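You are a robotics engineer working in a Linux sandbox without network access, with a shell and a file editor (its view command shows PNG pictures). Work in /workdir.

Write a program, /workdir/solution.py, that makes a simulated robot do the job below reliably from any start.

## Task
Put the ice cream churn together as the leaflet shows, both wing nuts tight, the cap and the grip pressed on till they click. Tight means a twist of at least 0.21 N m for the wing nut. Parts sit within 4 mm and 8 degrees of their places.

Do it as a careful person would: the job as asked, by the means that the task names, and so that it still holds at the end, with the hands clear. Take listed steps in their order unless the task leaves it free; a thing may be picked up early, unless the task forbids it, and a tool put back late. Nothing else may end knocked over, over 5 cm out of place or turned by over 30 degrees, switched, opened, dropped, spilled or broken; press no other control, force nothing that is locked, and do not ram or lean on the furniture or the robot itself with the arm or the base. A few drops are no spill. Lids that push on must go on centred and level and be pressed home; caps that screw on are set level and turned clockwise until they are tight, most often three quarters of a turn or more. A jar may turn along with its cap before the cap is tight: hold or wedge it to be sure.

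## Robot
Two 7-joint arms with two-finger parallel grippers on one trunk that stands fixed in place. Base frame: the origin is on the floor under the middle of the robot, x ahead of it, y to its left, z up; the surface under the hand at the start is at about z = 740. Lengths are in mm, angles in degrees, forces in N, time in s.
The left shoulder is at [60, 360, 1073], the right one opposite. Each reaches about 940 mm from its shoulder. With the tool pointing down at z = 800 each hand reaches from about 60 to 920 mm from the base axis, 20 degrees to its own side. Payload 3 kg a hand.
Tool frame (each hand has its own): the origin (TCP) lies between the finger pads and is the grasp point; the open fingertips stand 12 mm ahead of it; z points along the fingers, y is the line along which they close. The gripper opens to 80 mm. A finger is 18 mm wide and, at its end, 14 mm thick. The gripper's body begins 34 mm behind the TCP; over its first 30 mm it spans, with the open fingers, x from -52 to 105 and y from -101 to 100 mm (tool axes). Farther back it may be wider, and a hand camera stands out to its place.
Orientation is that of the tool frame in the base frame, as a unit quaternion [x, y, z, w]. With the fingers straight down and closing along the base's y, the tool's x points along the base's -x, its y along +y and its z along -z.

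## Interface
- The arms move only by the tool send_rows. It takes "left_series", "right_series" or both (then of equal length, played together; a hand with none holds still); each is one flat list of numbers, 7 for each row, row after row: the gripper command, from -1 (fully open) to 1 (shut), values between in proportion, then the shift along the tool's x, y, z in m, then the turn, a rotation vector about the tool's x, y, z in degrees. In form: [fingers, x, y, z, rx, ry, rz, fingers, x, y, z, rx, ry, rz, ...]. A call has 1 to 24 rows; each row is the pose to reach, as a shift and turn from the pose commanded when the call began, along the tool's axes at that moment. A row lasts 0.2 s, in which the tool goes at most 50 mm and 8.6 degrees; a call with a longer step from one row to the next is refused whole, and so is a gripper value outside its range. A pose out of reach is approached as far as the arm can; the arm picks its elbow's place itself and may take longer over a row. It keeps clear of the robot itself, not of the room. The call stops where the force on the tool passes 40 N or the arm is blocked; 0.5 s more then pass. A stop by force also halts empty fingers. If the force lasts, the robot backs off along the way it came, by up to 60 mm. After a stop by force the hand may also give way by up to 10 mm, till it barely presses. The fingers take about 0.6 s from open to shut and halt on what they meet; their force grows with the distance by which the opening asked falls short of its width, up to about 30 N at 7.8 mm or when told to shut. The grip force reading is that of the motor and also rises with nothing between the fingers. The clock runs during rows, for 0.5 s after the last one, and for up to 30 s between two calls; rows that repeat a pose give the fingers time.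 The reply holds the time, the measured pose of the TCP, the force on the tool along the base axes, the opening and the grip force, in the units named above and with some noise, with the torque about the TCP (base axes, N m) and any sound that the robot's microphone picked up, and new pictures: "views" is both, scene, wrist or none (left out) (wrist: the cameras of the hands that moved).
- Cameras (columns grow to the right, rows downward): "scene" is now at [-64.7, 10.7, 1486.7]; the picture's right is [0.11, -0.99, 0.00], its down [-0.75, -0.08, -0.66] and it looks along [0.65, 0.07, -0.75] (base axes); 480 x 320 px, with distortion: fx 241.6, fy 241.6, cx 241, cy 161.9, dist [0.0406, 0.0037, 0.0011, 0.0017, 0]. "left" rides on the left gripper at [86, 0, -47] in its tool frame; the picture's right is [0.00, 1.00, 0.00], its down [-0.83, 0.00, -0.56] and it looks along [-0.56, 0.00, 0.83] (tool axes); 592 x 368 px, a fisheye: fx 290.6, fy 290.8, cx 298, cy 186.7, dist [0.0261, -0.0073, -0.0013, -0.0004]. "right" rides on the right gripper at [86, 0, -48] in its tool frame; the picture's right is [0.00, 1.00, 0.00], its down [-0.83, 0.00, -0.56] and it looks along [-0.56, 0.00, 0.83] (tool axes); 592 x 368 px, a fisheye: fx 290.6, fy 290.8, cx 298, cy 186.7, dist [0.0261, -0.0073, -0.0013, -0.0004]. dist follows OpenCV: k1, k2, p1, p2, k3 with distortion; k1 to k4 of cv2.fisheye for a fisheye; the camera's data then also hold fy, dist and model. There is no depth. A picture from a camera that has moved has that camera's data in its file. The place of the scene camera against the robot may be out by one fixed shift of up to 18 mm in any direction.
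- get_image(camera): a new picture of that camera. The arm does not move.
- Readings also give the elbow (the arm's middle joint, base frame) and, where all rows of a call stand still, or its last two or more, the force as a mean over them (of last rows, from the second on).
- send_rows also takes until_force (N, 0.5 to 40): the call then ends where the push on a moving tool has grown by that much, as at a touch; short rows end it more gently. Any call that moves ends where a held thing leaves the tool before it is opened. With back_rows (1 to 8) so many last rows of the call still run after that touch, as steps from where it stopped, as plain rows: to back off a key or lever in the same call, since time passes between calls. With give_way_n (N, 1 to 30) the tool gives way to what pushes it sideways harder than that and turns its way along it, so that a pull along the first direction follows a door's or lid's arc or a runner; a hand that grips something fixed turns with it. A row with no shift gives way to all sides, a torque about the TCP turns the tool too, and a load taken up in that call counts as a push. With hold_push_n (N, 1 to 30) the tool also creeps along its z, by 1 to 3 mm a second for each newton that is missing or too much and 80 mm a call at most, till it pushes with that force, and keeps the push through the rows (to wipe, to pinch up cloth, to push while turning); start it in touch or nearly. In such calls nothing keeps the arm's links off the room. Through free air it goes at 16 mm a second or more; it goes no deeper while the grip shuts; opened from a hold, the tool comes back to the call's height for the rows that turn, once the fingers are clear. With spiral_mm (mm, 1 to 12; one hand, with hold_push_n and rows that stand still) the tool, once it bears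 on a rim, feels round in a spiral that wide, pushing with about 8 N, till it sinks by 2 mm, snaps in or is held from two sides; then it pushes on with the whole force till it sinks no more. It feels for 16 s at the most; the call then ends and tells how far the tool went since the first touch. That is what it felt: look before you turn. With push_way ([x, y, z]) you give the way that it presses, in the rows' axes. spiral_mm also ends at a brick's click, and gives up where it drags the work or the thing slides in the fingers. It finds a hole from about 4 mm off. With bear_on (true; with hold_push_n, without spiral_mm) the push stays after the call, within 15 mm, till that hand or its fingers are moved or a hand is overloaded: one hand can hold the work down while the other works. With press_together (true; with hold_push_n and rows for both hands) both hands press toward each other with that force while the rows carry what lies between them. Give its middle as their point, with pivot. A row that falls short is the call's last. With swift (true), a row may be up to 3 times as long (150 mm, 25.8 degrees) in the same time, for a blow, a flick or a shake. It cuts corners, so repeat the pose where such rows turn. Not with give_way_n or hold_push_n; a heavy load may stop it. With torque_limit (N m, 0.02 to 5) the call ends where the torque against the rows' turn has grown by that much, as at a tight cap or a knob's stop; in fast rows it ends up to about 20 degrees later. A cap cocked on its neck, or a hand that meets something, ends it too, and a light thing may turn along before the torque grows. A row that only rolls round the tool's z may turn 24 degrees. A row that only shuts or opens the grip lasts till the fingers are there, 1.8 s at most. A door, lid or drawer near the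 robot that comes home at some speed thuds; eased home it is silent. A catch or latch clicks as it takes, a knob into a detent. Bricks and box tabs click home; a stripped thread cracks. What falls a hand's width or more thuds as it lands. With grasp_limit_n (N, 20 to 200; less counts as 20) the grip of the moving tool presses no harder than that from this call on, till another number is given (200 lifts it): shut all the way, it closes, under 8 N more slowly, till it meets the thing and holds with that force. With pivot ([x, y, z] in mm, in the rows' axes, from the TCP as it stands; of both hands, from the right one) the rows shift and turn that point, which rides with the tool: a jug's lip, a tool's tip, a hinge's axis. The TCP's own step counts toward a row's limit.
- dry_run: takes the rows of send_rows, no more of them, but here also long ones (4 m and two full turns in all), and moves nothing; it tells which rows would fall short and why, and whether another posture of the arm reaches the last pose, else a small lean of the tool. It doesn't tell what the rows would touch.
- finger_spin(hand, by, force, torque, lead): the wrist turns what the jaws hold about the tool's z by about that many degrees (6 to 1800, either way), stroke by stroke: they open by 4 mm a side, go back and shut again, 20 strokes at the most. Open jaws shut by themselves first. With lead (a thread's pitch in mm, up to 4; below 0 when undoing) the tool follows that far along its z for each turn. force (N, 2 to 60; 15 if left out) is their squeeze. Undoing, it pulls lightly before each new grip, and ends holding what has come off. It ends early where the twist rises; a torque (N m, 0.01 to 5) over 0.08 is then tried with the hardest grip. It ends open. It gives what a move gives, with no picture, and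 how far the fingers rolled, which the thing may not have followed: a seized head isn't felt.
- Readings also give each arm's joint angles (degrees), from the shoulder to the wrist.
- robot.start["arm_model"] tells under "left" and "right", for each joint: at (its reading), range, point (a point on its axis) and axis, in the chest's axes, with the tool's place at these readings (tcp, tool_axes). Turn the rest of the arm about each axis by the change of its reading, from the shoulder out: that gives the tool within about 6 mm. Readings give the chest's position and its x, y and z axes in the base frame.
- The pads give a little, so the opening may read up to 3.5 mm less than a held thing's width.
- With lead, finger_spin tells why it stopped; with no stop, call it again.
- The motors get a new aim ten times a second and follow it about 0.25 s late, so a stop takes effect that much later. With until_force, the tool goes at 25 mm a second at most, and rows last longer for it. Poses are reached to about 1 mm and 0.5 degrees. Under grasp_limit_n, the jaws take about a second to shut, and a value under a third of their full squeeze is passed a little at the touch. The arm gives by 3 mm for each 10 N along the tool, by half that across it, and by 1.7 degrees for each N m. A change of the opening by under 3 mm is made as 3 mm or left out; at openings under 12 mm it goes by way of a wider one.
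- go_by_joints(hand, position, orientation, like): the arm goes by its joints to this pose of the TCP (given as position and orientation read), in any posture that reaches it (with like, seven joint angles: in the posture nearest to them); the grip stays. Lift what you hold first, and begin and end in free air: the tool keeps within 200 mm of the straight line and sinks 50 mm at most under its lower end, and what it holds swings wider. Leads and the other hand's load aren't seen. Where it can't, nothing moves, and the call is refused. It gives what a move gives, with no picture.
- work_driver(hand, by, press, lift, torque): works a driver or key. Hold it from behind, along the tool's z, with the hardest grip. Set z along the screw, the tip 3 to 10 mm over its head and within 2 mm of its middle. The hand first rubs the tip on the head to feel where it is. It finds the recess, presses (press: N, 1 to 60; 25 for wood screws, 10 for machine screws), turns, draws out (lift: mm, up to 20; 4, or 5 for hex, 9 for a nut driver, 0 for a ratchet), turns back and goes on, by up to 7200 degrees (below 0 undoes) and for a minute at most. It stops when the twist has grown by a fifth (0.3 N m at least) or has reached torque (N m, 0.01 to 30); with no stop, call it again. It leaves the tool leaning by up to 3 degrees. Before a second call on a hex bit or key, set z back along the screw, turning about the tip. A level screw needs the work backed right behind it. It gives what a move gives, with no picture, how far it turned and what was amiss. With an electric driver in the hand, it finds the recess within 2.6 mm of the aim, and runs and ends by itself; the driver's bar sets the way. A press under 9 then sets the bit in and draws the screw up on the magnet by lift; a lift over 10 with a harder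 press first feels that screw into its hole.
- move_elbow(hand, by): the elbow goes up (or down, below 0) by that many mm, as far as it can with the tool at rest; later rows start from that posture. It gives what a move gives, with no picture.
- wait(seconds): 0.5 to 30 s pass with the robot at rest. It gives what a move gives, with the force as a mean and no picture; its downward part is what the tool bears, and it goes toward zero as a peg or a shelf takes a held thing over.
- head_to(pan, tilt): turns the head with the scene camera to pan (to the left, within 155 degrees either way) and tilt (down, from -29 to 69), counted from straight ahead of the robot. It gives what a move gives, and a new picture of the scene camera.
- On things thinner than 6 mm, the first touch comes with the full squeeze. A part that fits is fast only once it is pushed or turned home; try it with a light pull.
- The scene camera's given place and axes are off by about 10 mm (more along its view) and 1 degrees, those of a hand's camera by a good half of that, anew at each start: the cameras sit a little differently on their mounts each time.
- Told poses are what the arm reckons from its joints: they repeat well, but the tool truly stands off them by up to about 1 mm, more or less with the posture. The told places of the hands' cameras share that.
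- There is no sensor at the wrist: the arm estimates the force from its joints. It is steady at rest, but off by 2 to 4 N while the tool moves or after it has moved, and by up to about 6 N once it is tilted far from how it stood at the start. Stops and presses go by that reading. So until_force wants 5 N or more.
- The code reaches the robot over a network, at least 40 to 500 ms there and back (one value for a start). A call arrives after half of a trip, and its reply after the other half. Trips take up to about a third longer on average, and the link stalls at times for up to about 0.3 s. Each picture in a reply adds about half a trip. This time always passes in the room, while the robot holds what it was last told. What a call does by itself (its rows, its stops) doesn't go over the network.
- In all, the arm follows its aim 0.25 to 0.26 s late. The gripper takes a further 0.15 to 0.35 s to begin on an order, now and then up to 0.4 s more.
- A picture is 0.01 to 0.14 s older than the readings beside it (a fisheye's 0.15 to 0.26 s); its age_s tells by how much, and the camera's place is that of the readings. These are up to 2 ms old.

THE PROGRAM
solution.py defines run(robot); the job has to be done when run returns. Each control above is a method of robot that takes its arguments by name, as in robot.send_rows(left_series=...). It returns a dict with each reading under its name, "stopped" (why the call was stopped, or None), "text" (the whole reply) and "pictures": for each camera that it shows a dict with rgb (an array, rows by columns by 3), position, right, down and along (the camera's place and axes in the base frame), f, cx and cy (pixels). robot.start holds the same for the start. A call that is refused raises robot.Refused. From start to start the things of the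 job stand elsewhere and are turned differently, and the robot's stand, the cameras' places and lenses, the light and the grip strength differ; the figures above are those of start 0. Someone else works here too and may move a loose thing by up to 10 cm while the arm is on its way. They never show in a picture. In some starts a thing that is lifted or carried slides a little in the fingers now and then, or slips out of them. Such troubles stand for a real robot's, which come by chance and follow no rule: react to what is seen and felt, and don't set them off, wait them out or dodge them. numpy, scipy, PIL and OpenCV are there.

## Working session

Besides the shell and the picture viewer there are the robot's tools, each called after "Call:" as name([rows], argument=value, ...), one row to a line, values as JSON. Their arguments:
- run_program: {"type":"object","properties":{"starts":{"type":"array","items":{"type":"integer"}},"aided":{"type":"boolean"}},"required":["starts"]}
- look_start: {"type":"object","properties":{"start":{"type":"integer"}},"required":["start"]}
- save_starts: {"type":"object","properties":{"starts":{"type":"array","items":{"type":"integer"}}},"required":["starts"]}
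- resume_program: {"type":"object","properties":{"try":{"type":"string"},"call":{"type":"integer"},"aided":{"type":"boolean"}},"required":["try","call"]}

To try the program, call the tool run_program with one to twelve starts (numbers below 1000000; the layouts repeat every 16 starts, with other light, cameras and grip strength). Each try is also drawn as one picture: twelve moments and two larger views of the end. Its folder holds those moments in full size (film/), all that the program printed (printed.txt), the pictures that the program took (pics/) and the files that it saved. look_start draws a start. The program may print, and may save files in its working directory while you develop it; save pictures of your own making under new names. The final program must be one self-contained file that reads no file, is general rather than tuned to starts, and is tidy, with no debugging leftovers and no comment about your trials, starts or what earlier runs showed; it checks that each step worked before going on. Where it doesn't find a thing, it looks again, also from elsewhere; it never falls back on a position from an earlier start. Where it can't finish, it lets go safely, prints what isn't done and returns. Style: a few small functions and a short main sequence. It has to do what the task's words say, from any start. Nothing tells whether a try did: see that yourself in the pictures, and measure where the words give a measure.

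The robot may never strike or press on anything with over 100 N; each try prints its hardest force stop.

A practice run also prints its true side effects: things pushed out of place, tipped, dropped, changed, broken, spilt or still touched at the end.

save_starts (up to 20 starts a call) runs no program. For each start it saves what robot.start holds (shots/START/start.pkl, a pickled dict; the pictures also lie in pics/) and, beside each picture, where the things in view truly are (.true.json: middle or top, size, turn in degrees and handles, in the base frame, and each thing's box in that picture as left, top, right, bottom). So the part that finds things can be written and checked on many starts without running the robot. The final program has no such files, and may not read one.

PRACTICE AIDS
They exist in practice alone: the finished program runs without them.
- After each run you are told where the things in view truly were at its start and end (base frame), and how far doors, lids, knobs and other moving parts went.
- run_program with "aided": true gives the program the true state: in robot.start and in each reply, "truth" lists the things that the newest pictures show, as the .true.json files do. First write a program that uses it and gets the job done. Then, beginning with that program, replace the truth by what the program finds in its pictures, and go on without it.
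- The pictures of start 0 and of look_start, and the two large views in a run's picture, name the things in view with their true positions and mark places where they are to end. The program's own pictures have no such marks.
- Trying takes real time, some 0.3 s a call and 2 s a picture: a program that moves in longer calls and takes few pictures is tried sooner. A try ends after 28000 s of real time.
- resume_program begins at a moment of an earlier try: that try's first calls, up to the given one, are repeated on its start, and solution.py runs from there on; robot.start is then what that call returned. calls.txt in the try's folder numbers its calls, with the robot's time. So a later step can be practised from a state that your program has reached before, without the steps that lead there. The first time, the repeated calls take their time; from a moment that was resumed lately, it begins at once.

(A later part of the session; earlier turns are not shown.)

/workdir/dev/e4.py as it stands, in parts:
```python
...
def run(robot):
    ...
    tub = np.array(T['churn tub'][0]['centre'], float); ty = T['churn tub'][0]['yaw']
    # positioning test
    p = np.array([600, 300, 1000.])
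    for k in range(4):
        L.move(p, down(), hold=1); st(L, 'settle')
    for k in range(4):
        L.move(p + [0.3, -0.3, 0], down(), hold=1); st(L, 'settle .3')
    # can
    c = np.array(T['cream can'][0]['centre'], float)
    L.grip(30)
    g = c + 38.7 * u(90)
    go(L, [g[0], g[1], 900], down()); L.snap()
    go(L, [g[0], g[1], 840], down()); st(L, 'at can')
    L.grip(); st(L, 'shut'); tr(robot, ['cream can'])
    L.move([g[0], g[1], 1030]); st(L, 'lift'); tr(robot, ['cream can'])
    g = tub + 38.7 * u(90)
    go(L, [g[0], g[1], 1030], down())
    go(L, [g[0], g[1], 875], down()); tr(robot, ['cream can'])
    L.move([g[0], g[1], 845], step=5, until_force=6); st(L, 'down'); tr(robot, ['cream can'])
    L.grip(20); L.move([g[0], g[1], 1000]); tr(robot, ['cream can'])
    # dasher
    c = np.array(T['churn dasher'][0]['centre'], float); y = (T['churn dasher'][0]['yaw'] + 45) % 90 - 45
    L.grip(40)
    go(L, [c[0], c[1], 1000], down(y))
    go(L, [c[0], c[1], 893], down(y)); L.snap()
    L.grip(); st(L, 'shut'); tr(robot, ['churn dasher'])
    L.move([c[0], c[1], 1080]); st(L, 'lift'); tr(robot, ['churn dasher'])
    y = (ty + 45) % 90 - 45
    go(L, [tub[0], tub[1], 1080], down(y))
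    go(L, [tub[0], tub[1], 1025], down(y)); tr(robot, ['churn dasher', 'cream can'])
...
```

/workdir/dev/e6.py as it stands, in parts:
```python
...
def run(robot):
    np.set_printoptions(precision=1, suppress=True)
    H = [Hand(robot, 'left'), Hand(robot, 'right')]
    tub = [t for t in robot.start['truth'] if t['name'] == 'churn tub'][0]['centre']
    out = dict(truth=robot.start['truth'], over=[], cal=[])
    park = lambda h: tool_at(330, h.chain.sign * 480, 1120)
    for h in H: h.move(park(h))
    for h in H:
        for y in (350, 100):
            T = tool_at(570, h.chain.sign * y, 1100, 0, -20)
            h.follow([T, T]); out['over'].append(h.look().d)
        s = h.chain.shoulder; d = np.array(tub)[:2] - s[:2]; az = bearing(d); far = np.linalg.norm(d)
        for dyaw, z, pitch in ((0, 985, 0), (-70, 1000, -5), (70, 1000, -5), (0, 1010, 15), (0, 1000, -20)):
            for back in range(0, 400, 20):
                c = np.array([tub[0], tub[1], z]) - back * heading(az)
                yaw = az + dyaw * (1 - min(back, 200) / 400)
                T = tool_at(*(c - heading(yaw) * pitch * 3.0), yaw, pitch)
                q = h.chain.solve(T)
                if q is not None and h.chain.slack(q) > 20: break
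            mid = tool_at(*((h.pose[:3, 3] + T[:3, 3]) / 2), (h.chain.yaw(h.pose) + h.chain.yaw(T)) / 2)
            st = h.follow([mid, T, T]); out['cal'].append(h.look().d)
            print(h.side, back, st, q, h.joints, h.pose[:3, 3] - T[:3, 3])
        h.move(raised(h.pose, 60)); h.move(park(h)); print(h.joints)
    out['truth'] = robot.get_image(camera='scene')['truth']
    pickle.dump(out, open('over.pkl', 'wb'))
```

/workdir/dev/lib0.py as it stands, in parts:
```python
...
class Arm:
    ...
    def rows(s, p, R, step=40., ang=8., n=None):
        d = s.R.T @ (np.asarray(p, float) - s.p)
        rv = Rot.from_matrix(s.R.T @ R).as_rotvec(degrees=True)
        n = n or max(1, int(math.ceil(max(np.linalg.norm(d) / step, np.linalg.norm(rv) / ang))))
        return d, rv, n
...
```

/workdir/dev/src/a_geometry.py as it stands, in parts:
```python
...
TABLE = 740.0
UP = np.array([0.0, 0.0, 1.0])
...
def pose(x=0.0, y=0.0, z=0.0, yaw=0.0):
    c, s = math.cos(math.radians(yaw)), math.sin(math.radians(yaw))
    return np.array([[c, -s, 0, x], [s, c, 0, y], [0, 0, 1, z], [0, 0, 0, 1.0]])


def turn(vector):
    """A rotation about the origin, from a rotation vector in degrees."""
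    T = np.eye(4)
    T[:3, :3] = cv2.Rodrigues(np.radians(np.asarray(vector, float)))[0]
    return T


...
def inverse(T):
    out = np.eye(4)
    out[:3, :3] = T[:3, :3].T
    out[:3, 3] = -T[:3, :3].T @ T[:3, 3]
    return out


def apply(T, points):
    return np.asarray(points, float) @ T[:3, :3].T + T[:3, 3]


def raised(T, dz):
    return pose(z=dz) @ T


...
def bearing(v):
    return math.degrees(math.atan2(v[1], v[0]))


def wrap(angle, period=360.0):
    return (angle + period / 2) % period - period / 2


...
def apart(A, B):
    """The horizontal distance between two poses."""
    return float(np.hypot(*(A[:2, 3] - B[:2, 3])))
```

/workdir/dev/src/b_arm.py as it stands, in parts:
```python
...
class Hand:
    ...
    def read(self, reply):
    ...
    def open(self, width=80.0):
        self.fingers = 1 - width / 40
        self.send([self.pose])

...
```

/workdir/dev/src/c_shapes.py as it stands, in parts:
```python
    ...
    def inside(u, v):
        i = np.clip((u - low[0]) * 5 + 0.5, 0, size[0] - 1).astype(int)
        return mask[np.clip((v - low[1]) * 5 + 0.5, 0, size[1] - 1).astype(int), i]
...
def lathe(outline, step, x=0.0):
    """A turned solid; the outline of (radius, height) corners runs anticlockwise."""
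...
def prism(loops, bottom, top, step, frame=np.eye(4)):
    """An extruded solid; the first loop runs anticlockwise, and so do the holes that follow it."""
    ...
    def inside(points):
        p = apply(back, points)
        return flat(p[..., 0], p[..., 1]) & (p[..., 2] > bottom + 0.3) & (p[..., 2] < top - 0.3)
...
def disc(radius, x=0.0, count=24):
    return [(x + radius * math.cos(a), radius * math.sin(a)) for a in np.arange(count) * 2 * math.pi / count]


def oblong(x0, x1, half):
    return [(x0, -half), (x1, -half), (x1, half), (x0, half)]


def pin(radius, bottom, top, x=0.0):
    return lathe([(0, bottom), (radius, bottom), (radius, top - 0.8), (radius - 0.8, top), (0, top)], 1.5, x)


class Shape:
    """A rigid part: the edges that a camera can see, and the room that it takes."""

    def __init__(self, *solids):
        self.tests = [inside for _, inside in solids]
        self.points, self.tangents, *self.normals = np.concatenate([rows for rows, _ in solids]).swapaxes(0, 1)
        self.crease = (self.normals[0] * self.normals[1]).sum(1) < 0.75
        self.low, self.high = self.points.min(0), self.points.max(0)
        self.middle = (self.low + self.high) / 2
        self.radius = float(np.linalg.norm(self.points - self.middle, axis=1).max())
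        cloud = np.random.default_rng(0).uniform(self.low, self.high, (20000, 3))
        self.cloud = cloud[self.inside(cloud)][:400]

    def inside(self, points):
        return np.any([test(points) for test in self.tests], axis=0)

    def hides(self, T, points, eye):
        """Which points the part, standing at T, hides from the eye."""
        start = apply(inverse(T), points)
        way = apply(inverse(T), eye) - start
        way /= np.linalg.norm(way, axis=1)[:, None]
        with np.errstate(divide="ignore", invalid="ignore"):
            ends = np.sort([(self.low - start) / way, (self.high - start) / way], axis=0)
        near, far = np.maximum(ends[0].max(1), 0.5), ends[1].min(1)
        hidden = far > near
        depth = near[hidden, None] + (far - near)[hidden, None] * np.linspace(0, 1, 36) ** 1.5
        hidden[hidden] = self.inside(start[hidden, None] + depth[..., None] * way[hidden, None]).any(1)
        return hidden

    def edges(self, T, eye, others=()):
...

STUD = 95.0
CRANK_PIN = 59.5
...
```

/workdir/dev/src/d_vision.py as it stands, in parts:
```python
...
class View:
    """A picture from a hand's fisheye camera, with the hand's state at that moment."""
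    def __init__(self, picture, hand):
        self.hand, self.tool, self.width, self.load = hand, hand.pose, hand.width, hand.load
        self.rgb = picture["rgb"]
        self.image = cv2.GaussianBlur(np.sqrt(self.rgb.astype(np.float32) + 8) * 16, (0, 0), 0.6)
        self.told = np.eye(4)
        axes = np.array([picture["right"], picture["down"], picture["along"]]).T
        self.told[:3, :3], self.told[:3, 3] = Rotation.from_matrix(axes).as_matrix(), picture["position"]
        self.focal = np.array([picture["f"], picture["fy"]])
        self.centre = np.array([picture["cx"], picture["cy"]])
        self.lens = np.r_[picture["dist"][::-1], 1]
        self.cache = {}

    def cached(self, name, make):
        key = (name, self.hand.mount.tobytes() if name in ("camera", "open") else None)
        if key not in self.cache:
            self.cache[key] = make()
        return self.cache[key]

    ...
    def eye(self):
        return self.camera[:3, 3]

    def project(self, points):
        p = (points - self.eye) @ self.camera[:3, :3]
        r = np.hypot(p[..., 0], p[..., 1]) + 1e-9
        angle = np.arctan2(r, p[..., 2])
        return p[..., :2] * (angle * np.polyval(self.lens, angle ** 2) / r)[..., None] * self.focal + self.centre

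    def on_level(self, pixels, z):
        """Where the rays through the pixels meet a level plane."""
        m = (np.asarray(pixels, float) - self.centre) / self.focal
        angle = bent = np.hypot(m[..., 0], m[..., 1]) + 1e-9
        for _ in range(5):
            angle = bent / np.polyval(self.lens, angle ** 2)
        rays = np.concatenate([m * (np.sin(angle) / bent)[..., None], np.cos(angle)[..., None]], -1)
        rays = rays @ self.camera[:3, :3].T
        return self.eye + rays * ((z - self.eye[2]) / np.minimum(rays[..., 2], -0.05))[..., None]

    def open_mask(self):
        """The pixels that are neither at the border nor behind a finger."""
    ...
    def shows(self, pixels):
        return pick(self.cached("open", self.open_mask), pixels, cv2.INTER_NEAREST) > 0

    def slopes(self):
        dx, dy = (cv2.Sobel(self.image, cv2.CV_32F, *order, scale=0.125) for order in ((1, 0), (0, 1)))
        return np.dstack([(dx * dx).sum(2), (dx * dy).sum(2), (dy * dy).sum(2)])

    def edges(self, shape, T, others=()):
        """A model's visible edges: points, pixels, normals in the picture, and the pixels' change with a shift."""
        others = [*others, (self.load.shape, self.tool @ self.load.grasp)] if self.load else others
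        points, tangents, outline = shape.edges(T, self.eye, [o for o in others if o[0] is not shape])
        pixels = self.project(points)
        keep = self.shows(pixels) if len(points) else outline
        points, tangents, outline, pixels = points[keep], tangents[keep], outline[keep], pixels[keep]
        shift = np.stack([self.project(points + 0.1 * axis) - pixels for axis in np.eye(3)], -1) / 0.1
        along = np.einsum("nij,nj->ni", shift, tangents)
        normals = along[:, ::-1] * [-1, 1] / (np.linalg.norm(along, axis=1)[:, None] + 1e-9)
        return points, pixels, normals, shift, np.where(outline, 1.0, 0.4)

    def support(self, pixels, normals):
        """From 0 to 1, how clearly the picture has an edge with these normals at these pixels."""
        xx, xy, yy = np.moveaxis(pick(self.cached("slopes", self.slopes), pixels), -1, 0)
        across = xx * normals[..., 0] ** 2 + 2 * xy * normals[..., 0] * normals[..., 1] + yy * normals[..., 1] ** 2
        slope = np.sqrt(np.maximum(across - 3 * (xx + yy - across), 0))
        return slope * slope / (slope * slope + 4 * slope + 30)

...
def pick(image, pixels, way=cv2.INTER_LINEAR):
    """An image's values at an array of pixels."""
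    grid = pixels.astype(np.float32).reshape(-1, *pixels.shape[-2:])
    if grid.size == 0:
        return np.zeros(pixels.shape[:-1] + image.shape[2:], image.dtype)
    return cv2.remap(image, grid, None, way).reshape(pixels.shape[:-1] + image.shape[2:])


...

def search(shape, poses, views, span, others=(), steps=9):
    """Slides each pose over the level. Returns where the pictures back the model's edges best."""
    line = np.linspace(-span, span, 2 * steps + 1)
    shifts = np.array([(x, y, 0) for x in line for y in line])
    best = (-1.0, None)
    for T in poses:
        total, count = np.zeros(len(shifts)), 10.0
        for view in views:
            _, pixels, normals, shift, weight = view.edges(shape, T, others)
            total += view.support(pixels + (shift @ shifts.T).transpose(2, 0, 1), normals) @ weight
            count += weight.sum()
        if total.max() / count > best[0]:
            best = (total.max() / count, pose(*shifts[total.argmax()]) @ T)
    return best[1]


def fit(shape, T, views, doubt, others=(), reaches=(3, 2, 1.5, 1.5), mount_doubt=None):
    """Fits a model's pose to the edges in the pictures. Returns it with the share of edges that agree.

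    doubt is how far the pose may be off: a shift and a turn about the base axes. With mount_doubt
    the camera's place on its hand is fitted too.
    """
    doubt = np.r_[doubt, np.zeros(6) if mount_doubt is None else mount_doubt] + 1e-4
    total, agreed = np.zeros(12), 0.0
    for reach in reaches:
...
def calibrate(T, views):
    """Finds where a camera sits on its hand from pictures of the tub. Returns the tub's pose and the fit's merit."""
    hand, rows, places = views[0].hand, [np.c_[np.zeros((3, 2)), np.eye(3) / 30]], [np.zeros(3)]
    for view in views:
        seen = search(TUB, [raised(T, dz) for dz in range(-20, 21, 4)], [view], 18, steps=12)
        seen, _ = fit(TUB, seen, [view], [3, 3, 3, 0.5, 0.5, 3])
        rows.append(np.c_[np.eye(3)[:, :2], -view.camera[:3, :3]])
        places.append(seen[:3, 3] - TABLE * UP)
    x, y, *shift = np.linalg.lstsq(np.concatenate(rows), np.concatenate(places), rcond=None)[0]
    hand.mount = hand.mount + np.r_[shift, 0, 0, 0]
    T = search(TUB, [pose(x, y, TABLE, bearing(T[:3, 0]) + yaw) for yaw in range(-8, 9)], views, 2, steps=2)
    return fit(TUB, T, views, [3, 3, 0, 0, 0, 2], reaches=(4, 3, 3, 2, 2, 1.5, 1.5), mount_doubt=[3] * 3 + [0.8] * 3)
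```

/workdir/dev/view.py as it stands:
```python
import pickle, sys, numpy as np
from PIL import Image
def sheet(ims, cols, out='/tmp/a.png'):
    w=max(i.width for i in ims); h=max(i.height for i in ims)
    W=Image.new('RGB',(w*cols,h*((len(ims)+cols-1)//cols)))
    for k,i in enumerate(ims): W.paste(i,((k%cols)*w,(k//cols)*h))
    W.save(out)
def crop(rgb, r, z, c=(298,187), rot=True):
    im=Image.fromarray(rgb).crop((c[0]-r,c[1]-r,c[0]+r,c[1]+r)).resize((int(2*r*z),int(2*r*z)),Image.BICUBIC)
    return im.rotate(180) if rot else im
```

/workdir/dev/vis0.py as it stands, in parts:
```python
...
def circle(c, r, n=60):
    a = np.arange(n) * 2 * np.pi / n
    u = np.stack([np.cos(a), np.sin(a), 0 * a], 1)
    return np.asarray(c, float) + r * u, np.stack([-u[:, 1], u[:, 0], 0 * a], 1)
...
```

```bash
cd /workdir/dev; python3 - <<'E'
s=open('src/c_shapes.py').read()
a=s.index('class Shape:'); b=s.index('    def inside(self, points):\n        return np.any')
s=s[:a]+'''class Shape:
    """A rigid part: the edges that a camera can see, and the room that it takes.

    It looks the same after a turn by period (0 if it is round). Its colour shows at its spots.
    """

    def __init__(self, *solids, colour=None, period=0, spots=None):
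        self.colour, self.period = colour, period
        self.tests = [inside for _, inside in solids]
        self.pieces = [rows[:, 0] for rows, _ in solids]
        self.points, self.tangents, *self.normals = np.concatenate([rows for rows, _ in solids]).swapaxes(0, 1)
        self.crease = (self.normals[0] * self.normals[1]).sum(1) < 0.75
        self.low, self.high = self.points.min(0), self.points.max(0)
        self.middle = (self.low + self.high) / 2
        self.radius = float(np.linalg.norm(self.points - self.middle, axis=1).max())
        cloud = np.random.default_rng(0).uniform(self.low, self.high, (20000, 3))
        cloud = cloud[self.inside(cloud)]
        self.spots = cloud[:80] if spots is None else np.array(spots)
        points = np.r_[self.points, cloud]
        self.bulk = points[np.unique(np.round(points / 6), axis=0, return_index=True)[1]]

'''+s[b:]
a=s.index('STUD = 95.0')
s=s[:a]+'''# A colour is a range of hue, of saturation and of brightness, all measured against the table's.
OAK = ((-57, -29), (0.28, 9), (-9, 9))
BEECH = ((-50, -24), (0.15, 0.55), (-9, 9))
BRASS = ((-78, -53), (0.25, 9), (-9, 9))
RED = ((-10, 26), (0.25, 9), (-9, 9))
BLUE = ((105, 165), (0.2, 9), (-9, 9))
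STEEL = ((42, 82), (0.11, 0.35), (-9, 0.1))
CREAM = ((15, 75), (0.06, 0.25), (-0.5, 9))
WHITE = ((25, 80), (0.08, 0.3), (0.0, 9))
BLACK = ((-180, 180), (0, 0.35), (-9, -0.5))

STUD = 95.0
CRANK_PIN = 59.5
WING = [(5.5, 2.5), (13.0, 6.0), (16.5, 14.0), (15.0, 19.0), (11.0, 20.0), (8.5, 18.0), (4.5, 10.5)]
PADDLE = [oblong(4, 34.5, 35), [(5.5, -29), (28.5, -29), (28.5, -3), (5.5, -3)],
          [(5.5, 3), (28.5, 3), (28.5, 29), (5.5, 29)]]
BAR = [(112, -11.5), (112, 11.5), (20, 22), (-20, 22), (-112, 11.5), (-112, -11.5), (-20, -22), (20, -22)]
ARM = [(10, 9), (10, -9)] + [(CRANK_PIN + y, -x) for x, y in disc(9, count=12)[:7]]

TUB = Shape(
    lathe([(0, 0), (72, 0), (82, 124.5), (73, 124.5), (63.7, 14), (0, 14)], 7),
    lathe([(43, 13), (47.2, 13), (47.2, 24.5), (43, 24.5)], 7),
    *(prism([oblong(80.2, 108, 12)], 135.5, 138.7, 4, pose(yaw=yaw)) for yaw in (0, 180)),
    *(pin(3, 138, 164, x) for x in (-STUD, STUD)),
    colour=OAK, period=180, spots=[(x, y, 124) for r in (40, 75) for x, y in disc(r)])
CAN = Shape(lathe([(0, 0), (40, 0), (40, 104.5), (37.3, 104.5), (37.3, 4), (0, 4)], 5),
            colour=STEEL, spots=[(x, y, 104) for r in (15, 33) for x, y in disc(r)])
DASHER = Shape(
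    lathe([(0, 0), (5.5, 0), (5.5, 142), (0, 142)], 4), prism([oblong(-4, 4, 4)], 141, 160, 2.5), pin(3, 159, 168),
    *(prism(PADDLE, -1.6, 1.6, 5, pose(z=35, yaw=yaw) @ turn([90, 0, 0])) for yaw in (0, 90, 180, 270)),
    colour=CREAM, period=90)
LID = Shape(lathe([(6.2, 0), (36, 0), (36, 4), (41, 4), (41, 8), (12.3, 9), (12.3, 24), (6.2, 24)], 3), colour=BLUE)
YOKE = Shape(prism([BAR, disc(10.3), disc(3.5, STUD, 12), disc(3.5, -STUD, 12)], 0, 12, 5), colour=RED, period=180)
NUT = Shape(lathe([(3, 0), (7.5, 0), (5.5, 11), (3, 11)], 1.5),
            *(prism([WING], -1.8, 1.8, 1.5, pose(yaw=yaw) @ turn([90, 0, 0])) for yaw in (0, 180)),
            colour=BRASS, period=180)
BUSH = Shape(lathe([(6, 0), (10, 0), (10, 12), (15, 12), (15, 20), (6, 20)], 2),
             colour=WHITE, spots=[(x, y, 20) for r in (8, 13) for x, y in disc(r)])
CRANK = Shape(prism([disc(13, count=36), oblong(-4.4, 4.4, 4.4)], 0, 16, 2), prism([ARM], 0, 7, 3),
              pin(3.5, 6, 38, CRANK_PIN), colour=RED, period=360)
CAP = Shape(lathe([(0, 0), (10, 0), (10, 13), (6, 17), (0, 17)], 1.5), colour=BLACK)
GRIP = Shape(lathe([(3.8, 0), (9, 0), (12.5, 12), (12.5, 36), (9.5, 40), (0.1, 40), (0.1, 30), (3.8, 30)], 2), colour=BEECH)


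'''
open('src/c_shapes.py','w').write(s)

s=open('src/d_vision.py').read()
s=s.replace('''    def slopes(self):''','''    def tint(self):
        """Each pixel's red and blue against its green, as one complex number, and its brightness."""
        logs = np.log(cv2.GaussianBlur(self.rgb.astype(np.float32), (0, 0), 0.8) + 6)
        return logs[..., 0] - logs[..., 1] + 1j * (logs[..., 2] - logs[..., 1]), logs.mean(2)

    def colours(self):
        """Hue, saturation and brightness against the table's."""
        tint, light = self.tint()
        tint -= self.hand.table_tint
        table = (abs(tint) < 0.05).astype(np.float32) + 1e-4
        around = cv2.blur(light * table, (81, 81)) / cv2.blur(table, (81, 81))
        return np.angle(tint, deg=True), abs(tint), light - around

    def painted(self, colour):
        """1 at the pixels of a colour, 0 elsewhere."""
        tests = [(low <= value) & (value <= high) for value, (low, high) in zip(self.cached("colours", self.colours), colour)]
        return self.cached(colour, lambda: np.all(tests, axis=0).astype(np.float32))

    def uncovered(self, others):
        """1 at the pixels in sight that none of these things covers, 0 elsewhere."""
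        mask = self.cached("open", self.open_mask).astype(np.float32)
        for shape, T in self.with_load(others):
            for piece in shape.pieces:
                hull = cv2.convexHull(np.round(self.project(apply(T, piece))).astype(np.int32))
                cv2.polylines(cv2.fillConvexPoly(mask, hull, 0), [hull], True, 0, 3)
        return mask

    def with_load(self, others):
        return [*others, (self.load[0], self.tool @ self.load[1])] if self.load else others

    def slopes(self):''')
s=s.replace('''        others = [*others, (self.load.shape, self.tool @ self.load.grasp)] if self.load else others
        points, tangents, outline = shape.edges(T, self.eye, [o for o in others if o[0] is not shape])
''','''        points, tangents, outline = shape.edges(T, self.eye, self.with_load(others))
''')
s=s.replace('''        shift = np.stack([self.project(points + 0.1 * axis) - pixels for axis in np.eye(3)], -1) / 0.1
''','''        shift = self.shift(points)
''')
s=s.replace('''    def on_level(self, pixels, z):''','''    def shift(self, points):
        """How the points' pixels change with a shift along each base axis."""
        pixels = self.project(points + 0.1 * np.eye(4, 3)[:, None])
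        return (pixels[:3] - pixels[3]).transpose(1, 2, 0) / 0.1

    def on_level(self, pixels, z):''')
s=s.replace('''        self.hand, self.tool, self.width, self.load = hand, hand.pose, hand.width, hand.load
''','''        self.hand, self.tool, self.width = hand, hand.pose, hand.width
        self.load = (hand.load.shape, inverse(hand.pose) @ hand.load.pose) if hand.load else None
''')
a=s.index('def search('); b=s.index('def fit(')
s=s[:a]+'''def search(shape, poses, views, span, others=(), steps=8, tinted=True):
    """Slides each pose over the level to where the pictures back it best. Returns them, the best first."""
    line = np.linspace(-span, span, 2 * steps + 1)
    shifts = np.array([(x, y, 0) for x in line for y in line])
    found = []
    for T in poses:
        edges, paint, count = np.zeros(len(shifts)), np.zeros(len(shifts)), 10.0
        for view in views:
            _, pixels, normals, shift, weight = view.edges(shape, T, others)
            edges += view.support(pixels + (shift @ shifts.T).transpose(2, 0, 1), normals) @ weight
            count += weight.sum()
            if tinted:
                paint += pick(view.painted(shape.colour), view.project(apply(T, shape.spots) + shifts[:, None])).mean(1)
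        score = edges / count + 0.5 * paint / len(views)
        found.append((score.max(), pose(*shifts[score.argmax()]) @ T))
    return [T for _, T in sorted(found, key=lambda item: -item[0])]


'''+s[b:]
s=s.replace('''range(-20, 21, 4)], [view], 18, steps=12)''','''range(-20, 21, 4)], [view], 24, steps=14, tinted=False)[0]''')
s=s.replace('''    T = search(TUB, [pose(x, y, TABLE, bearing(T[:3, 0]) + yaw) for yaw in range(-8, 9)], views, 2, steps=2)
''','''    T = search(TUB, [pose(x, y, TABLE, yaw) for yaw in range(0, 180, 2)], views[:3], 2, steps=1, tinted=False)[0]
''')
open('src/d_vision.py','w').write(s)
E
cat > src/e_find.py <<'E'
# ---------------------------------------------------------------- finding things on the table

CELL = 4.0
GRID = np.stack(np.meshgrid(np.arange(240, 1100, CELL), np.arange(-700, 800, CELL), [0.0], indexing="ij"), -1)[:, :, 0]
BARE = ((-180, 180), (0, 0.075), (-9, 9))


def coverage(views, colour, z, others=()):
    """For each cell of a level, how many pictures show the colour there and how many show the cell."""
    painted, shown = np.zeros(GRID.shape[:2]), np.zeros(GRID.shape[:2])
    for view in views:
        pixels = view.project(GRID + z * UP)
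        seen = pick(view.uncovered(others), pixels)
        painted += seen * pick(view.painted(colour), pixels)
        shown += seen
    return painted, shown


def patches(shape, rest, views, region, others=(), count=3):
    """The middles of the strongest patches of a shape's colour within a region of the grid."""
    spots = apply(rest, shape.spots)
    z, size = spots[:, 2].mean(), spots[:, :2].std(0).mean()
    painted, shown = coverage(views, shape.colour, z, others)
    heat = cv2.GaussianBlur(painted / np.maximum(shown, 1) * region, (0, 0), size / CELL)
    found, least = [], max(0.3 * heat.max(), 0.04)
    while len(found) < count and heat.max() > least:
        found.append(GRID.reshape(-1, 3)[heat.argmax()] + z * UP)
        heat[np.linalg.norm(GRID[..., :2] - found[-1][:2], axis=2) < 3 * size + 8] = 0
    return found


def resting(shape, tilt):
    """A shape's pose when it rests on the table, tipped over about its x axis, with its spots over the origin."""
    T = turn([tilt, 0, 0])
    x, y, _ = apply(T, shape.spots).mean(0)
    return pose(-x, -y, TABLE - apply(T, shape.points)[:, 2].min()) @ T


def best_views(views, point, others, count=3):
    """The nearest pictures that show a point."""
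    def distance(view):
        hidden = pick(view.uncovered(others), view.project(point[None]))[0] < 0.5
        return np.linalg.norm(view.eye - point) + 1000 * hidden
    ranked = sorted(views, key=distance)[:count]
    return [view for view in ranked if distance(view) < 1.6 * distance(ranked[0])]


def colour_share(shape, T, views, others=()):
    """How much of the part has its colour, where it is in sight, and how much of it is in sight."""
    pixels = [view.project(apply(T, shape.spots)) for view in views]
    seen = np.array([pick(view.uncovered(others), p) for view, p in zip(views, pixels)])
    painted = np.array([pick(view.painted(shape.colour), p) for view, p in zip(views, pixels)])
    return float((seen * painted).sum() / (seen.sum() + 1)), float(seen.mean())


def locate(shape, tilts, views, region, others=()):
    """The best match for a shape that rests on the table, with its merit from 0 to 1."""
    best = (0.0, None)
    for tilt in tilts:
        rest = resting(shape, tilt)
        turns = np.arange(0, 360 if tilt else shape.period or 1, np.clip(400 / shape.radius, 4, 12))
        for point in patches(shape, rest, views, region, others):
            near = best_views(views, point, others)
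            poses = [pose(*point[:2], 0, yaw) @ rest for yaw in turns]
            for T in search(shape, poses, near, 8 + shape.radius / 12, others)[:3]:
                T, agreed = fit(shape, T, near, [3, 3, 0.5, 0, 0, 5], others, reaches=(4, 3, 2, 1.5))
                merit = math.sqrt(agreed * colour_share(shape, T, near, others)[0])
                best = max(best, (merit, T), key=lambda item: item[0])
    return best


def table_top(views, tub):
    """The cells of the table that nothing big stands on, the tub aside."""
    painted, shown = coverage(views, BARE, TABLE)
    bare = (painted > 0.25 * np.maximum(shown, 1)) | (np.linalg.norm(GRID[..., :2] - tub[:2, 3], axis=2) < 120)
    bare = cv2.morphologyEx(bare.astype(np.uint8), cv2.MORPH_OPEN, np.ones((3, 3)))
    outline = max(cv2.findContours(bare, cv2.RETR_EXTERNAL, cv2.CHAIN_APPROX_NONE)[0], key=cv2.contourArea)
    top = cv2.fillPoly(np.zeros_like(bare), [outline], 1)
    return cv2.morphologyEx(top, cv2.MORPH_CLOSE, cv2.getStructuringElement(cv2.MORPH_ELLIPSE, (25, 25))) > 0


E
cat > dv.py <<'E'
import pickle, time, glob, sys, os, json
from PIL import Image
from view import sheet
for f in sorted(glob.glob('/workdir/dev/src/[a-y]_*.py')): exec(compile(open(f).read(), f, 'exec'))
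np.set_printoptions(precision=2, suppress=True, linewidth=200)
class FH:
    def __init__(s, side): s.side = side; s.mount = np.zeros(6); s.load = None; s.table_tint = None
def mkview(d, H):
    h = H[d['side']]; h.pose = d['pose']; h.width = d['width']; h.load = None
    v = View(d['pic'], h)
    if h.table_tint is None:
        t = v.tint()[0][v.open_mask() > 0]; h.table_tint = complex(np.median(t.real), np.median(t.imag))
    return v
def hands(): return {'left': FH('left'), 'right': FH('right')}
NAMES = {'churn tub': 'tub', 'cream can': 'can', 'churn dasher': 'dasher', 'can lid': 'lid', 'churn yoke': 'yoke', 'bearing bush': 'bush', 'churn crank': 'crank', 'wing nut': 'nut', 'shaft cap': 'cap', 'crank grip': 'grip'}
def shape_of(n): return globals()[n.upper()]
def true_pose(t):
    n = NAMES[t['name']]; S = shape_of(n)
    R = pose(yaw=t['yaw']) @ (turn([0, -t['tilt'], 0]) if n == 'grip' else turn([t['tilt'], 0, 0]))
    return pose(*(np.array(t['centre']) - R[:3, :3] @ S.middle + (0.5 * UP if n in ('can', 'cap', 'grip') else 0))) @ R
def truth_of(s):
    tr = {}
    for f in glob.glob(f'/workdir/shots/{s}/pics/*.true.json'):
        j = json.load(open(f))
        for t in (j if isinstance(j, list) else j['things']):
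            if t['name'] in NAMES: tr[(t['name'], tuple(t['centre']))] = t
    return list(tr.values())
def overlay(v, items, z=400, pad=10, others=(), box=None):
    uv = np.concatenate([v.edges(S, T, others)[1] for S, T in items] + [np.zeros((0, 2))])
    if box is None:
        if not len(uv): return Image.new('RGB', (z, z))
        lo = np.maximum(uv.min(0) - pad, 0).astype(int); hi = np.minimum(uv.max(0) + pad, [592, 368]).astype(int)
    else: lo, hi = np.array(box[:2]), np.array(box[2:])
    im = v.rgb[lo[1]:hi[1], lo[0]:hi[0]]; k = z / max(im.shape[:2])
    im = cv2.resize(im, None, fx=k, fy=k, interpolation=cv2.INTER_CUBIC)
    for p in (uv - lo + 0.5) * k - 0.5: cv2.circle(im, (int(p[0] * 16), int(p[1] * 16)), 16, (255, 0, 255), -1, cv2.LINE_AA, 4)
    return Image.fromarray(im).rotate(180)
def load8(s, run='008', mounts=True):
    o = pickle.load(open(f'/workdir/runs/{run}_start{s}/over.pkl', 'rb')); H = hands()
    over = [mkview(d, H) for d in o['over']]; cal = [mkview(d, H) for d in o['cal']]
    if mounts:
        for k, m in pickle.load(open('/workdir/dev/mounts.pkl', 'rb'))[s].items(): H[k].mount = m
    return o, H, over, cal
E
cat > t_find.py <<'E'
from dv import *
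ims=[]
for s in map(int,sys.argv[1:]):
    t0=time.time()
    o,H,over,cal=load8(s,mounts=False)
    tr=[(NAMES[t['name']],true_pose(t)) for t in o['truth'] if t['name'] in NAMES]
    p=patches(TUB,resting(TUB,0),over,1,count=1)[0]; T0=[T for n,T in tr if n=='tub'][0]
    line=f'{s} tub0 {p[:2]-T0[:2,3]}'
    for h in H.values():
        T,a=calibrate(pose(p[0],p[1],TABLE),[v for v in cal if v.hand is h]); line+=' %.1f/%.1f(%.2f)'%(apart(T,T0),wrap(bearing(T[:3,0])-bearing(T0[:3,0]),180),a)
    line+=' t%.0f\n  '%(time.time()-t0)
    V=over+cal; top=table_top(V,T); known=[(TUB,T)]
    ims.append(Image.fromarray(top[::-1,::-1].astype(np.uint8)*255))
    for n in 'lid yoke crank can nut nut grip bush cap dasher'.split():
        S=shape_of(n); m,T=locate(S,{'nut':[100],'grip':[90]}.get(n,[0]),V,top,known)
        if T is None: line+=f' {n} NONE'; continue
        known.append((S,T))
        c=[(np.linalg.norm((apply(T,S.middle)-apply(U,S.middle))[:2]),U) for k,U in tr if k==n]
        if not c: line+=f' {n} ?({m:.2f})'; continue
        d,U=min(c,key=lambda x:x[0]); ax=2 if n in('nut','grip') else 0
        ang=wrap(bearing(T[:3,ax])-bearing(U[:3,ax]),360 if ax else S.period or 1e-9)
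        line+=f' {n} {d:.1f}/{ang:.0f}({m:.2f})'
    print(line,'t%.0f'%(time.time()-t0),flush=True)
sheet(ims,3,'/tmp/top%s.png'%sys.argv[1])
E
(python3 t_find.py 0 1 2 3 4 5 > /tmp/o1 2>&1 &) ; python3 t_find.py 6 7 8 9 10 11 > /tmp/o2 2>&1; sleep 8; cat /tmp/o1 /tmp/o2
```

```text
0 tub0 [11. -2.] 0.3/0.9(0.74) 1.4/1.0(0.67) t7
   lid 2.5/0(0.61) yoke 1.5/0(0.82) crank 1.9/1(0.81) can 603.2/0(0.16) nut 2.1/-1(0.77) nut 0.9/-1(0.64) grip 1.5/0(0.81) bush 649.1/0(0.44) cap 2.4/-0(0.69) dasher 294.0/-9(0.42) t23
1 tub0 [6. 6.] 0.6/-0.5(0.72) 2.0/-0.4(0.67) t10
   lid 1.4/-0(0.63) yoke 1.4/-0(0.87) crank 1.5/-0(0.77) can 1.6/-0(0.76) nut 1.8/0(0.71) nut 1.9/2(0.70) grip 2.2/-1(0.82) bush 653.2/0(0.32) cap 561.3/-0(0.49) dasher 519.9/-25(0.32) t26
2 tub0 [11. -5.] 0.3/0.5(0.69) 1.3/0.3(0.68) t7
   lid 835.9/0(0.61) yoke 1.1/0(0.88) crank 2.1/-0(0.74) can 1.5/-0(0.70) nut 0.4/2(0.79) nut 1.5/-2(0.72) grip 0.7/-0(0.85) bush 418.9/0(0.52) cap 182.8/0(0.63) dasher 639.4/39(0.31) t26
6 tub0 [ 8. -7.] 1.2/-0.2(0.70) 0.6/-0.2(0.74) t7
   lid 1.1/-0(0.50) yoke 1.7/-0(0.89) crank 0.5/-1(0.83) can 488.7/0(0.23) nut 1.5/-1(0.79) nut 1.9/-2(0.78) grip 2.0/0(0.78) bush 680.8/0(0.48) cap 1.0/0(0.81) dasher 231.7/29(0.38) t26
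7 tub0 [12. -6.] 0.7/0.4(0.69) 1.0/0.5(0.75) t9
   lid 1.0/0(0.61) yoke 1.6/-0(0.93) crank 1.7/0(0.79) can 622.7/0(0.31) nut 0.9/-0(0.84) nut 1.0/1(0.84) grip 0.9/-2(0.81) bush 644.5/-0(0.42) cap 0.8/0(0.84) dasher 414.0/-20(0.32) t26
8 tub0 [ 0. -9.] 0.5/0.2(0.78) 1.2/0.6(0.58) t7
   lid 4.1/-0(0.70) yoke 0.7/0(0.87) crank 0.8/1(0.79) can 481.3/0(0.23) nut 2.0/-2(0.76) nut 1.7/-3(0.68) grip 1.1/1(0.82) bush 913.1/-0(0.43) cap 0.4/-0(0.82) dasher 581.5/20(0.24) t26
Traceback (most recent call last):
  File "/workdir/dev/t_find.py", line 15, in <module>
    S=shape_of(n); m,T=locate(S,{'nut':[100],'grip':[90]}.get(n,[0]),V,top,known)
                       ~~~~~~^^^^^^^^^^^^^^^^^^^^^^^^^^^^^^^^^^^^^^^^^^^^^^^^^^^^
  File "/workdir/dev/src/e_find.py", line 65, in locate
    for T in search(shape, poses, near, 8 + shape.radius / 12, others)[:3]:
             ~~~~~~^^^^^^^^^^^^^^^^^^^^^^^^^^^^^^^^^^^^^^^^^^^^^^^^^^^
  File "/workdir/dev/src/d_vision.py", line 160, in search
    edges += view.support(pixels + (shift @ shifts.T).transpose(2, 0, 1), normals) @ weight
             ~~~~~~~~~~~~^^^^^^^^^^^^^^^^^^^^^^^^^^^^^^^^^^^^^^^^^^^^^^^^^^^^^^^^^
  File "/workdir/dev/src/d_vision.py", line 118, in support
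    xx, xy, yy = np.moveaxis(pick(self.cached("slopes", self.slopes), pixels), -1, 0)
                             ~~~~^^^^^^^^^^^^^^^^^^^^^^^^^^^^^^^^^^^^^^^^^^^^
  File "/workdir/dev/src/d_vision.py", line 140, in pick
    grid = pixels.astype(np.float32).reshape(-1, *pixels.shape[-2:])
ValueError: cannot reshape array of size 0 into shape (0,2)
```

```bash
cd /workdir/dev; python3 - <<'E'
s=open('src/d_vision.py').read()
s=s.replace('''    grid = pixels.astype(np.float32).reshape(-1, *pixels.shape[-2:])
    if grid.size == 0:
        return np.zeros(pixels.shape[:-1] + image.shape[2:], image.dtype)
''','''    if pixels.size == 0:
        return np.zeros(pixels.shape[:-1] + image.shape[2:], image.dtype)
    grid = pixels.astype(np.float32).reshape(-1, *pixels.shape[-2:])
''')
s=s.replace("keep = self.shows(pixels) if len(points) else outline","keep = self.shows(pixels)")
open('src/d_vision.py','w').write(s)
E
cat > t1.py <<'E'
from dv import *
ims=[]
for s in (0,7):
    o,H,over,cal=load8(s)
    tr=[(NAMES[t['name']],true_pose(t)) for t in o['truth'] if t['name'] in NAMES]
    T0=[T for n,T in tr if n=='tub'][0]
    V=over+cal; top=table_top(V,T0)
    f=lambda a:Image.fromarray((np.clip(a,0,1)[::-1,::-1]*255).astype(np.uint8))
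    p,sh=coverage(V,BARE,TABLE); ims+=[f(top),f(p/np.maximum(sh,1))]
    for col,z in ((STEEL,844),(WHITE,760),(CREAM,780),(BLACK,750)):
        p,sh=coverage(V,col,z,[(TUB,T0)]); ims.append(f(p/np.maximum(sh,1)))
    print([(n,T[:2,3].round()) for n,T in tr if n in('can','bush','dasher','cap')])
sheet(ims,3)
E
python3 t1.py
```

```text
[('can', array([766., 237.])), ('dasher', array([804., 447.])), ('bush', array([465., 409.])), ('cap', array([ 664., -198.]))]
[('can', array([700., 349.])), ('dasher', array([705., 480.])), ('bush', array([444., 504.])), ('cap', array([760., -72.]))]
```

View /tmp/a.png

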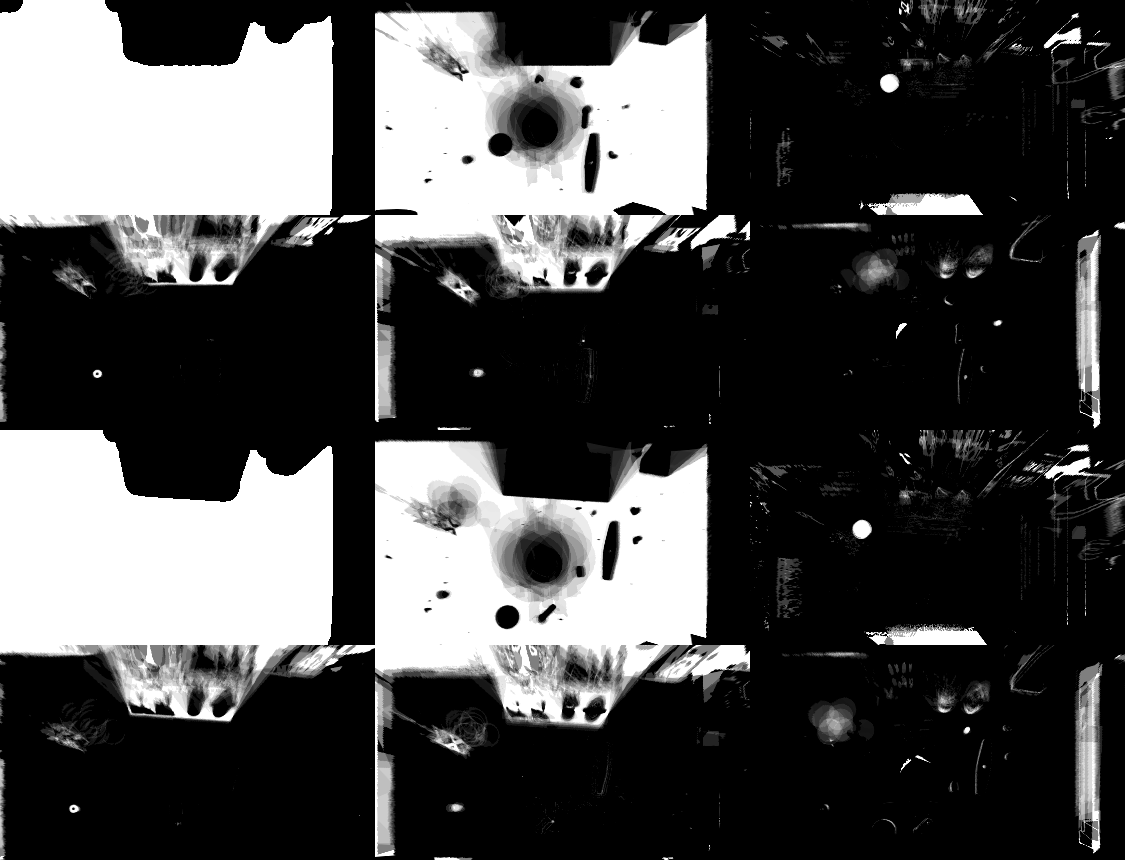

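```bash
cd /workdir/dev; python3 - <<'E'
s=open('src/e_find.py').read()
s=s.replace('''    heat = cv2.GaussianBlur(painted / np.maximum(shown, 1) * region, (0, 0), size / CELL)
''','''    inner, outer = (cv2.GaussianBlur(painted / (shown + 0.5), (0, 0), k * size / CELL) for k in (1, 2.5))
    heat = (inner - 1.2 * outer) * region
''')
s=s.replace("max(0.3 * heat.max(), 0.04)","max(0.3 * heat.max(), 0.02)")
open('src/e_find.py','w').write(s)
s=open('t_find.py').read()
s=s.replace("known=[(TUB,T)]","known=[(TUB,T)]; top=cv2.erode(top.astype(np.uint8),np.ones((9,9)),borderValue=0)")
s=s.replace("lid yoke crank can nut nut grip bush cap dasher","lid yoke crank can nut nut grip bush dasher cap")
open('t_find.py','w').write(s)
E
cat > par.sh <<'E'
#!/bin/bash
# par.sh script a b c ... : splits the arguments over two processes
s=$1; shift; n=$(( ($# + 1) / 2 ))
export OMP_NUM_THREADS=1 OPENBLAS_NUM_THREADS=1
python3 $s "${@:1:$n}" > /tmp/o1 2>&1 &
python3 $s "${@:$((n+1))}" > /tmp/o2 2>&1; wait; cat /tmp/o1 /tmp/o2
E
chmod +x par.sh; ./par.sh t_find.py 0 1 2 3 4 5 6 7 8 9 10 11 | grep -v tub0
```

```text
   lid 2.5/-0(0.60) yoke 2.3/-0(0.87) crank 1.8/-0(0.80) can 2.5/0(0.77) nut 2.1/-1(0.76) nut 3.7/2(0.67) grip 1.5/0(0.81) bush 1.6/-0(0.71) dasher 10.6/2(0.50) cap 2.3/-0(0.70) t45
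   lid 1.3/0(0.64) yoke 1.5/-0(0.88) crank 1.4/-0(0.77) can 1.5/0(0.77) nut 1.7/1(0.72) nut 1.9/1(0.70) grip 2.2/-2(0.82) bush 1.2/0(0.68) dasher 7.5/-0(0.49) cap 2.4/0(0.69) t29
   lid 1.3/-0(0.56) yoke 1.1/0(0.88) crank 2.1/-0(0.74) can 1.5/-0(0.70) nut 0.4/2(0.79) nut 1.5/-2(0.72) grip 0.7/-0(0.85) bush 1.5/0(0.72) dasher 7.6/3(0.53) cap 1.9/-0(0.73) t27
   lid 1.9/0(0.64) yoke 1.1/-0(0.91) crank 0.6/0(0.82) can 2.0/-0(0.79) nut 1.2/-1(0.79) nut 1.5/-2(0.78) grip 0.3/-0(0.86) bush 0.1/-0(0.71) dasher 0.7/1(0.61) cap 0.7/0(0.72) t19
   lid 3.0/0(0.62) yoke 1.3/0(0.87) crank 1.6/1(0.72) can 1.5/-0(0.69) nut 2.4/-0(0.61) nut 1.3/1(0.51) grip 0.4/2(0.76) bush 1.2/-0(0.70) dasher 4.7/-0(0.47) cap 1.5/0(0.68) t23
   lid 0.5/0(0.61) yoke 2.9/-0(0.90) crank 3.9/1(0.82) can 3.4/0(0.75) nut 1.7/-0(0.80) nut 1.9/1(0.78) grip 2.6/-0(0.87) bush 0.8/-0(0.73) dasher 6.6/1(0.67) cap 1.8/0(0.79) t20
-0(0.57) dasher 758.9/-30(0.35) t45
   lid 1.1/-0(0.50) yoke 1.7/-0(0.89) crank 0.5/-1(0.83) can 0.7/0(0.64) nut 1.5/-1(0.79) nut 1.9/-2(0.78) grip 2.0/0(0.78) bush 1.2/-0(0.75) dasher 9.7/-2(0.47) cap 1.0/0(0.81) t51
   lid 1.0/0(0.61) yoke 1.6/-0(0.93) crank 1.7/0(0.79) can 1.6/-0(0.77) nut 0.9/-0(0.84) nut 1.0/1(0.84) grip 0.9/-2(0.81) bush 1.4/-0(0.81) dasher 9.8/3(0.47) cap 0.8/0(0.84) t30
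   lid 4.2/0(0.70) yoke 0.6/0(0.87) crank 10.5/4(0.54) can 3.3/0(0.64) nut 2.1/-2(0.76) nut 1.8/-3(0.68) grip 1.1/0(0.82) bush 0.3/0(0.75) dasher 481.3/22(0.39) cap 0.4/-0(0.81) t25
   lid 0.7/0(0.65) yoke 1.5/-0(0.90) crank 0.8/-0(0.82) can 2.5/-0(0.74) nut 0.3/-0(0.83) nut 1.2/0(0.83) grip 0.6/0(0.86) bush 0.4/0(0.68) dasher 1055.8/35(0.21) cap 1.2/-0(0.80) t19
   lid 0.4/0(0.56) yoke 1.8/-0(0.77) crank 2.3/-0(0.68) can 1.2/-0(0.64) nut 1.6/-2(0.73) nut 1.5/0(0.64) grip 1.3/-0(0.69) bush 1.3/0(0.68) dasher 3.9/-1(0.56) cap 0.5/-0(0.71) t17
   lid 3.0/-0(0.58) yoke 0.3/0(0.90) crank 0.3/1(0.78) can 2.4/-0(0.73) nut 0.3/-1(0.81) nut 0.5/4(0.72) grip 1.2/-0(0.91) bush 0.3/0(0.75) dasher 2.6/1(0.47) cap 0.6/-0(0.87) t18
```

```bash
cd /workdir/dev; cat >> dv.py <<'E'
def close13():
    c = pickle.load(open('/workdir/runs/004_start13/close.pkl', 'rb')); st = pickle.load(open('/workdir/shots/13/start.pkl', 'rb'))
    H = hands(); H['right'].mount = np.array([-0.72, -1.13, -5.48, 0.02, -0.18, -0.31])
    if os.path.exists('/workdir/dev/m13.npy'): H['left'].mount = np.load('/workdir/dev/m13.npy')
    def told(p):
        T = np.eye(4); T[:3, :3] = np.array([p['right'], p['down'], p['along']]).T; T[:3, 3] = p['position']; return T
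    cam = {}
    for s in H:
        T = np.eye(4); T[:3, :3] = Rotation.from_quat(st[s + '_orientation']).as_matrix(); T[:3, 3] = st[s + '_position']
        cam[s] = inverse(T) @ told(st['pictures'][s]); mkview(dict(side=s, pic=st['pictures'][s], pose=T, width=80), H)
    V = {}
    for k, ps in c.items():
        side = 'left' if k in ('dasher', 'dasher_b', 'lid', 'bush', 'nut') else 'right'
        V[k] = [mkview(dict(side=side, pic=p, pose=told(p) @ inverse(cam[side]), width=80), H) for p in ps]
    V['dasher'] += V.pop('dasher_b'); V['bush'] = V['bush'][:1]
    P = {}
    for t in truth_of(13):
        if NAMES[t['name']] != 'nut' or t['centre'][0] > 700: P[NAMES[t['name']]] = true_pose(t)
    return H, V, P
E
cat > t1.py <<'E'
from dv import *
H,V,P=close13()
ims=[]
for n in ('dasher','lid','nut'):
    S=shape_of(n)
    for v in V[n]:
        T=search(S,[raised(P[n],dz) for dz in range(-10,11,2)],[v],10,steps=14)[0]
        T,a=fit(S,T,[v],[2,2,2,0,0,2]); print(n,T[:3,3]-P[n][:3,3],round(a,2))
        ims.append(overlay(v,[(S,T)],z=400))
sheet(ims,4)
E
python3 t1.py
```

```text
dasher [-2.87  2.27  6.46] 0.47
dasher [0.73 4.42 4.17] 0.47
dasher [-0.32  2.22 -8.74] 0.46
dasher [-4.88  2.26  8.19] 0.42
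dasher [5.19 1.82 1.53] 0.4
dasher [-0.51  3.86  5.79] 0.44
lid [-0.32  1.4  11.22] 0.83
lid [-4.55  1.93 10.04] 0.67
lid [-8.02  1.82  6.17] 0.68
nut [ 1.73  2.87 -3.09] 0.65
nut [1.9  2.11 2.58] 0.49
nut [3.31 1.67 3.12] 0.53
```

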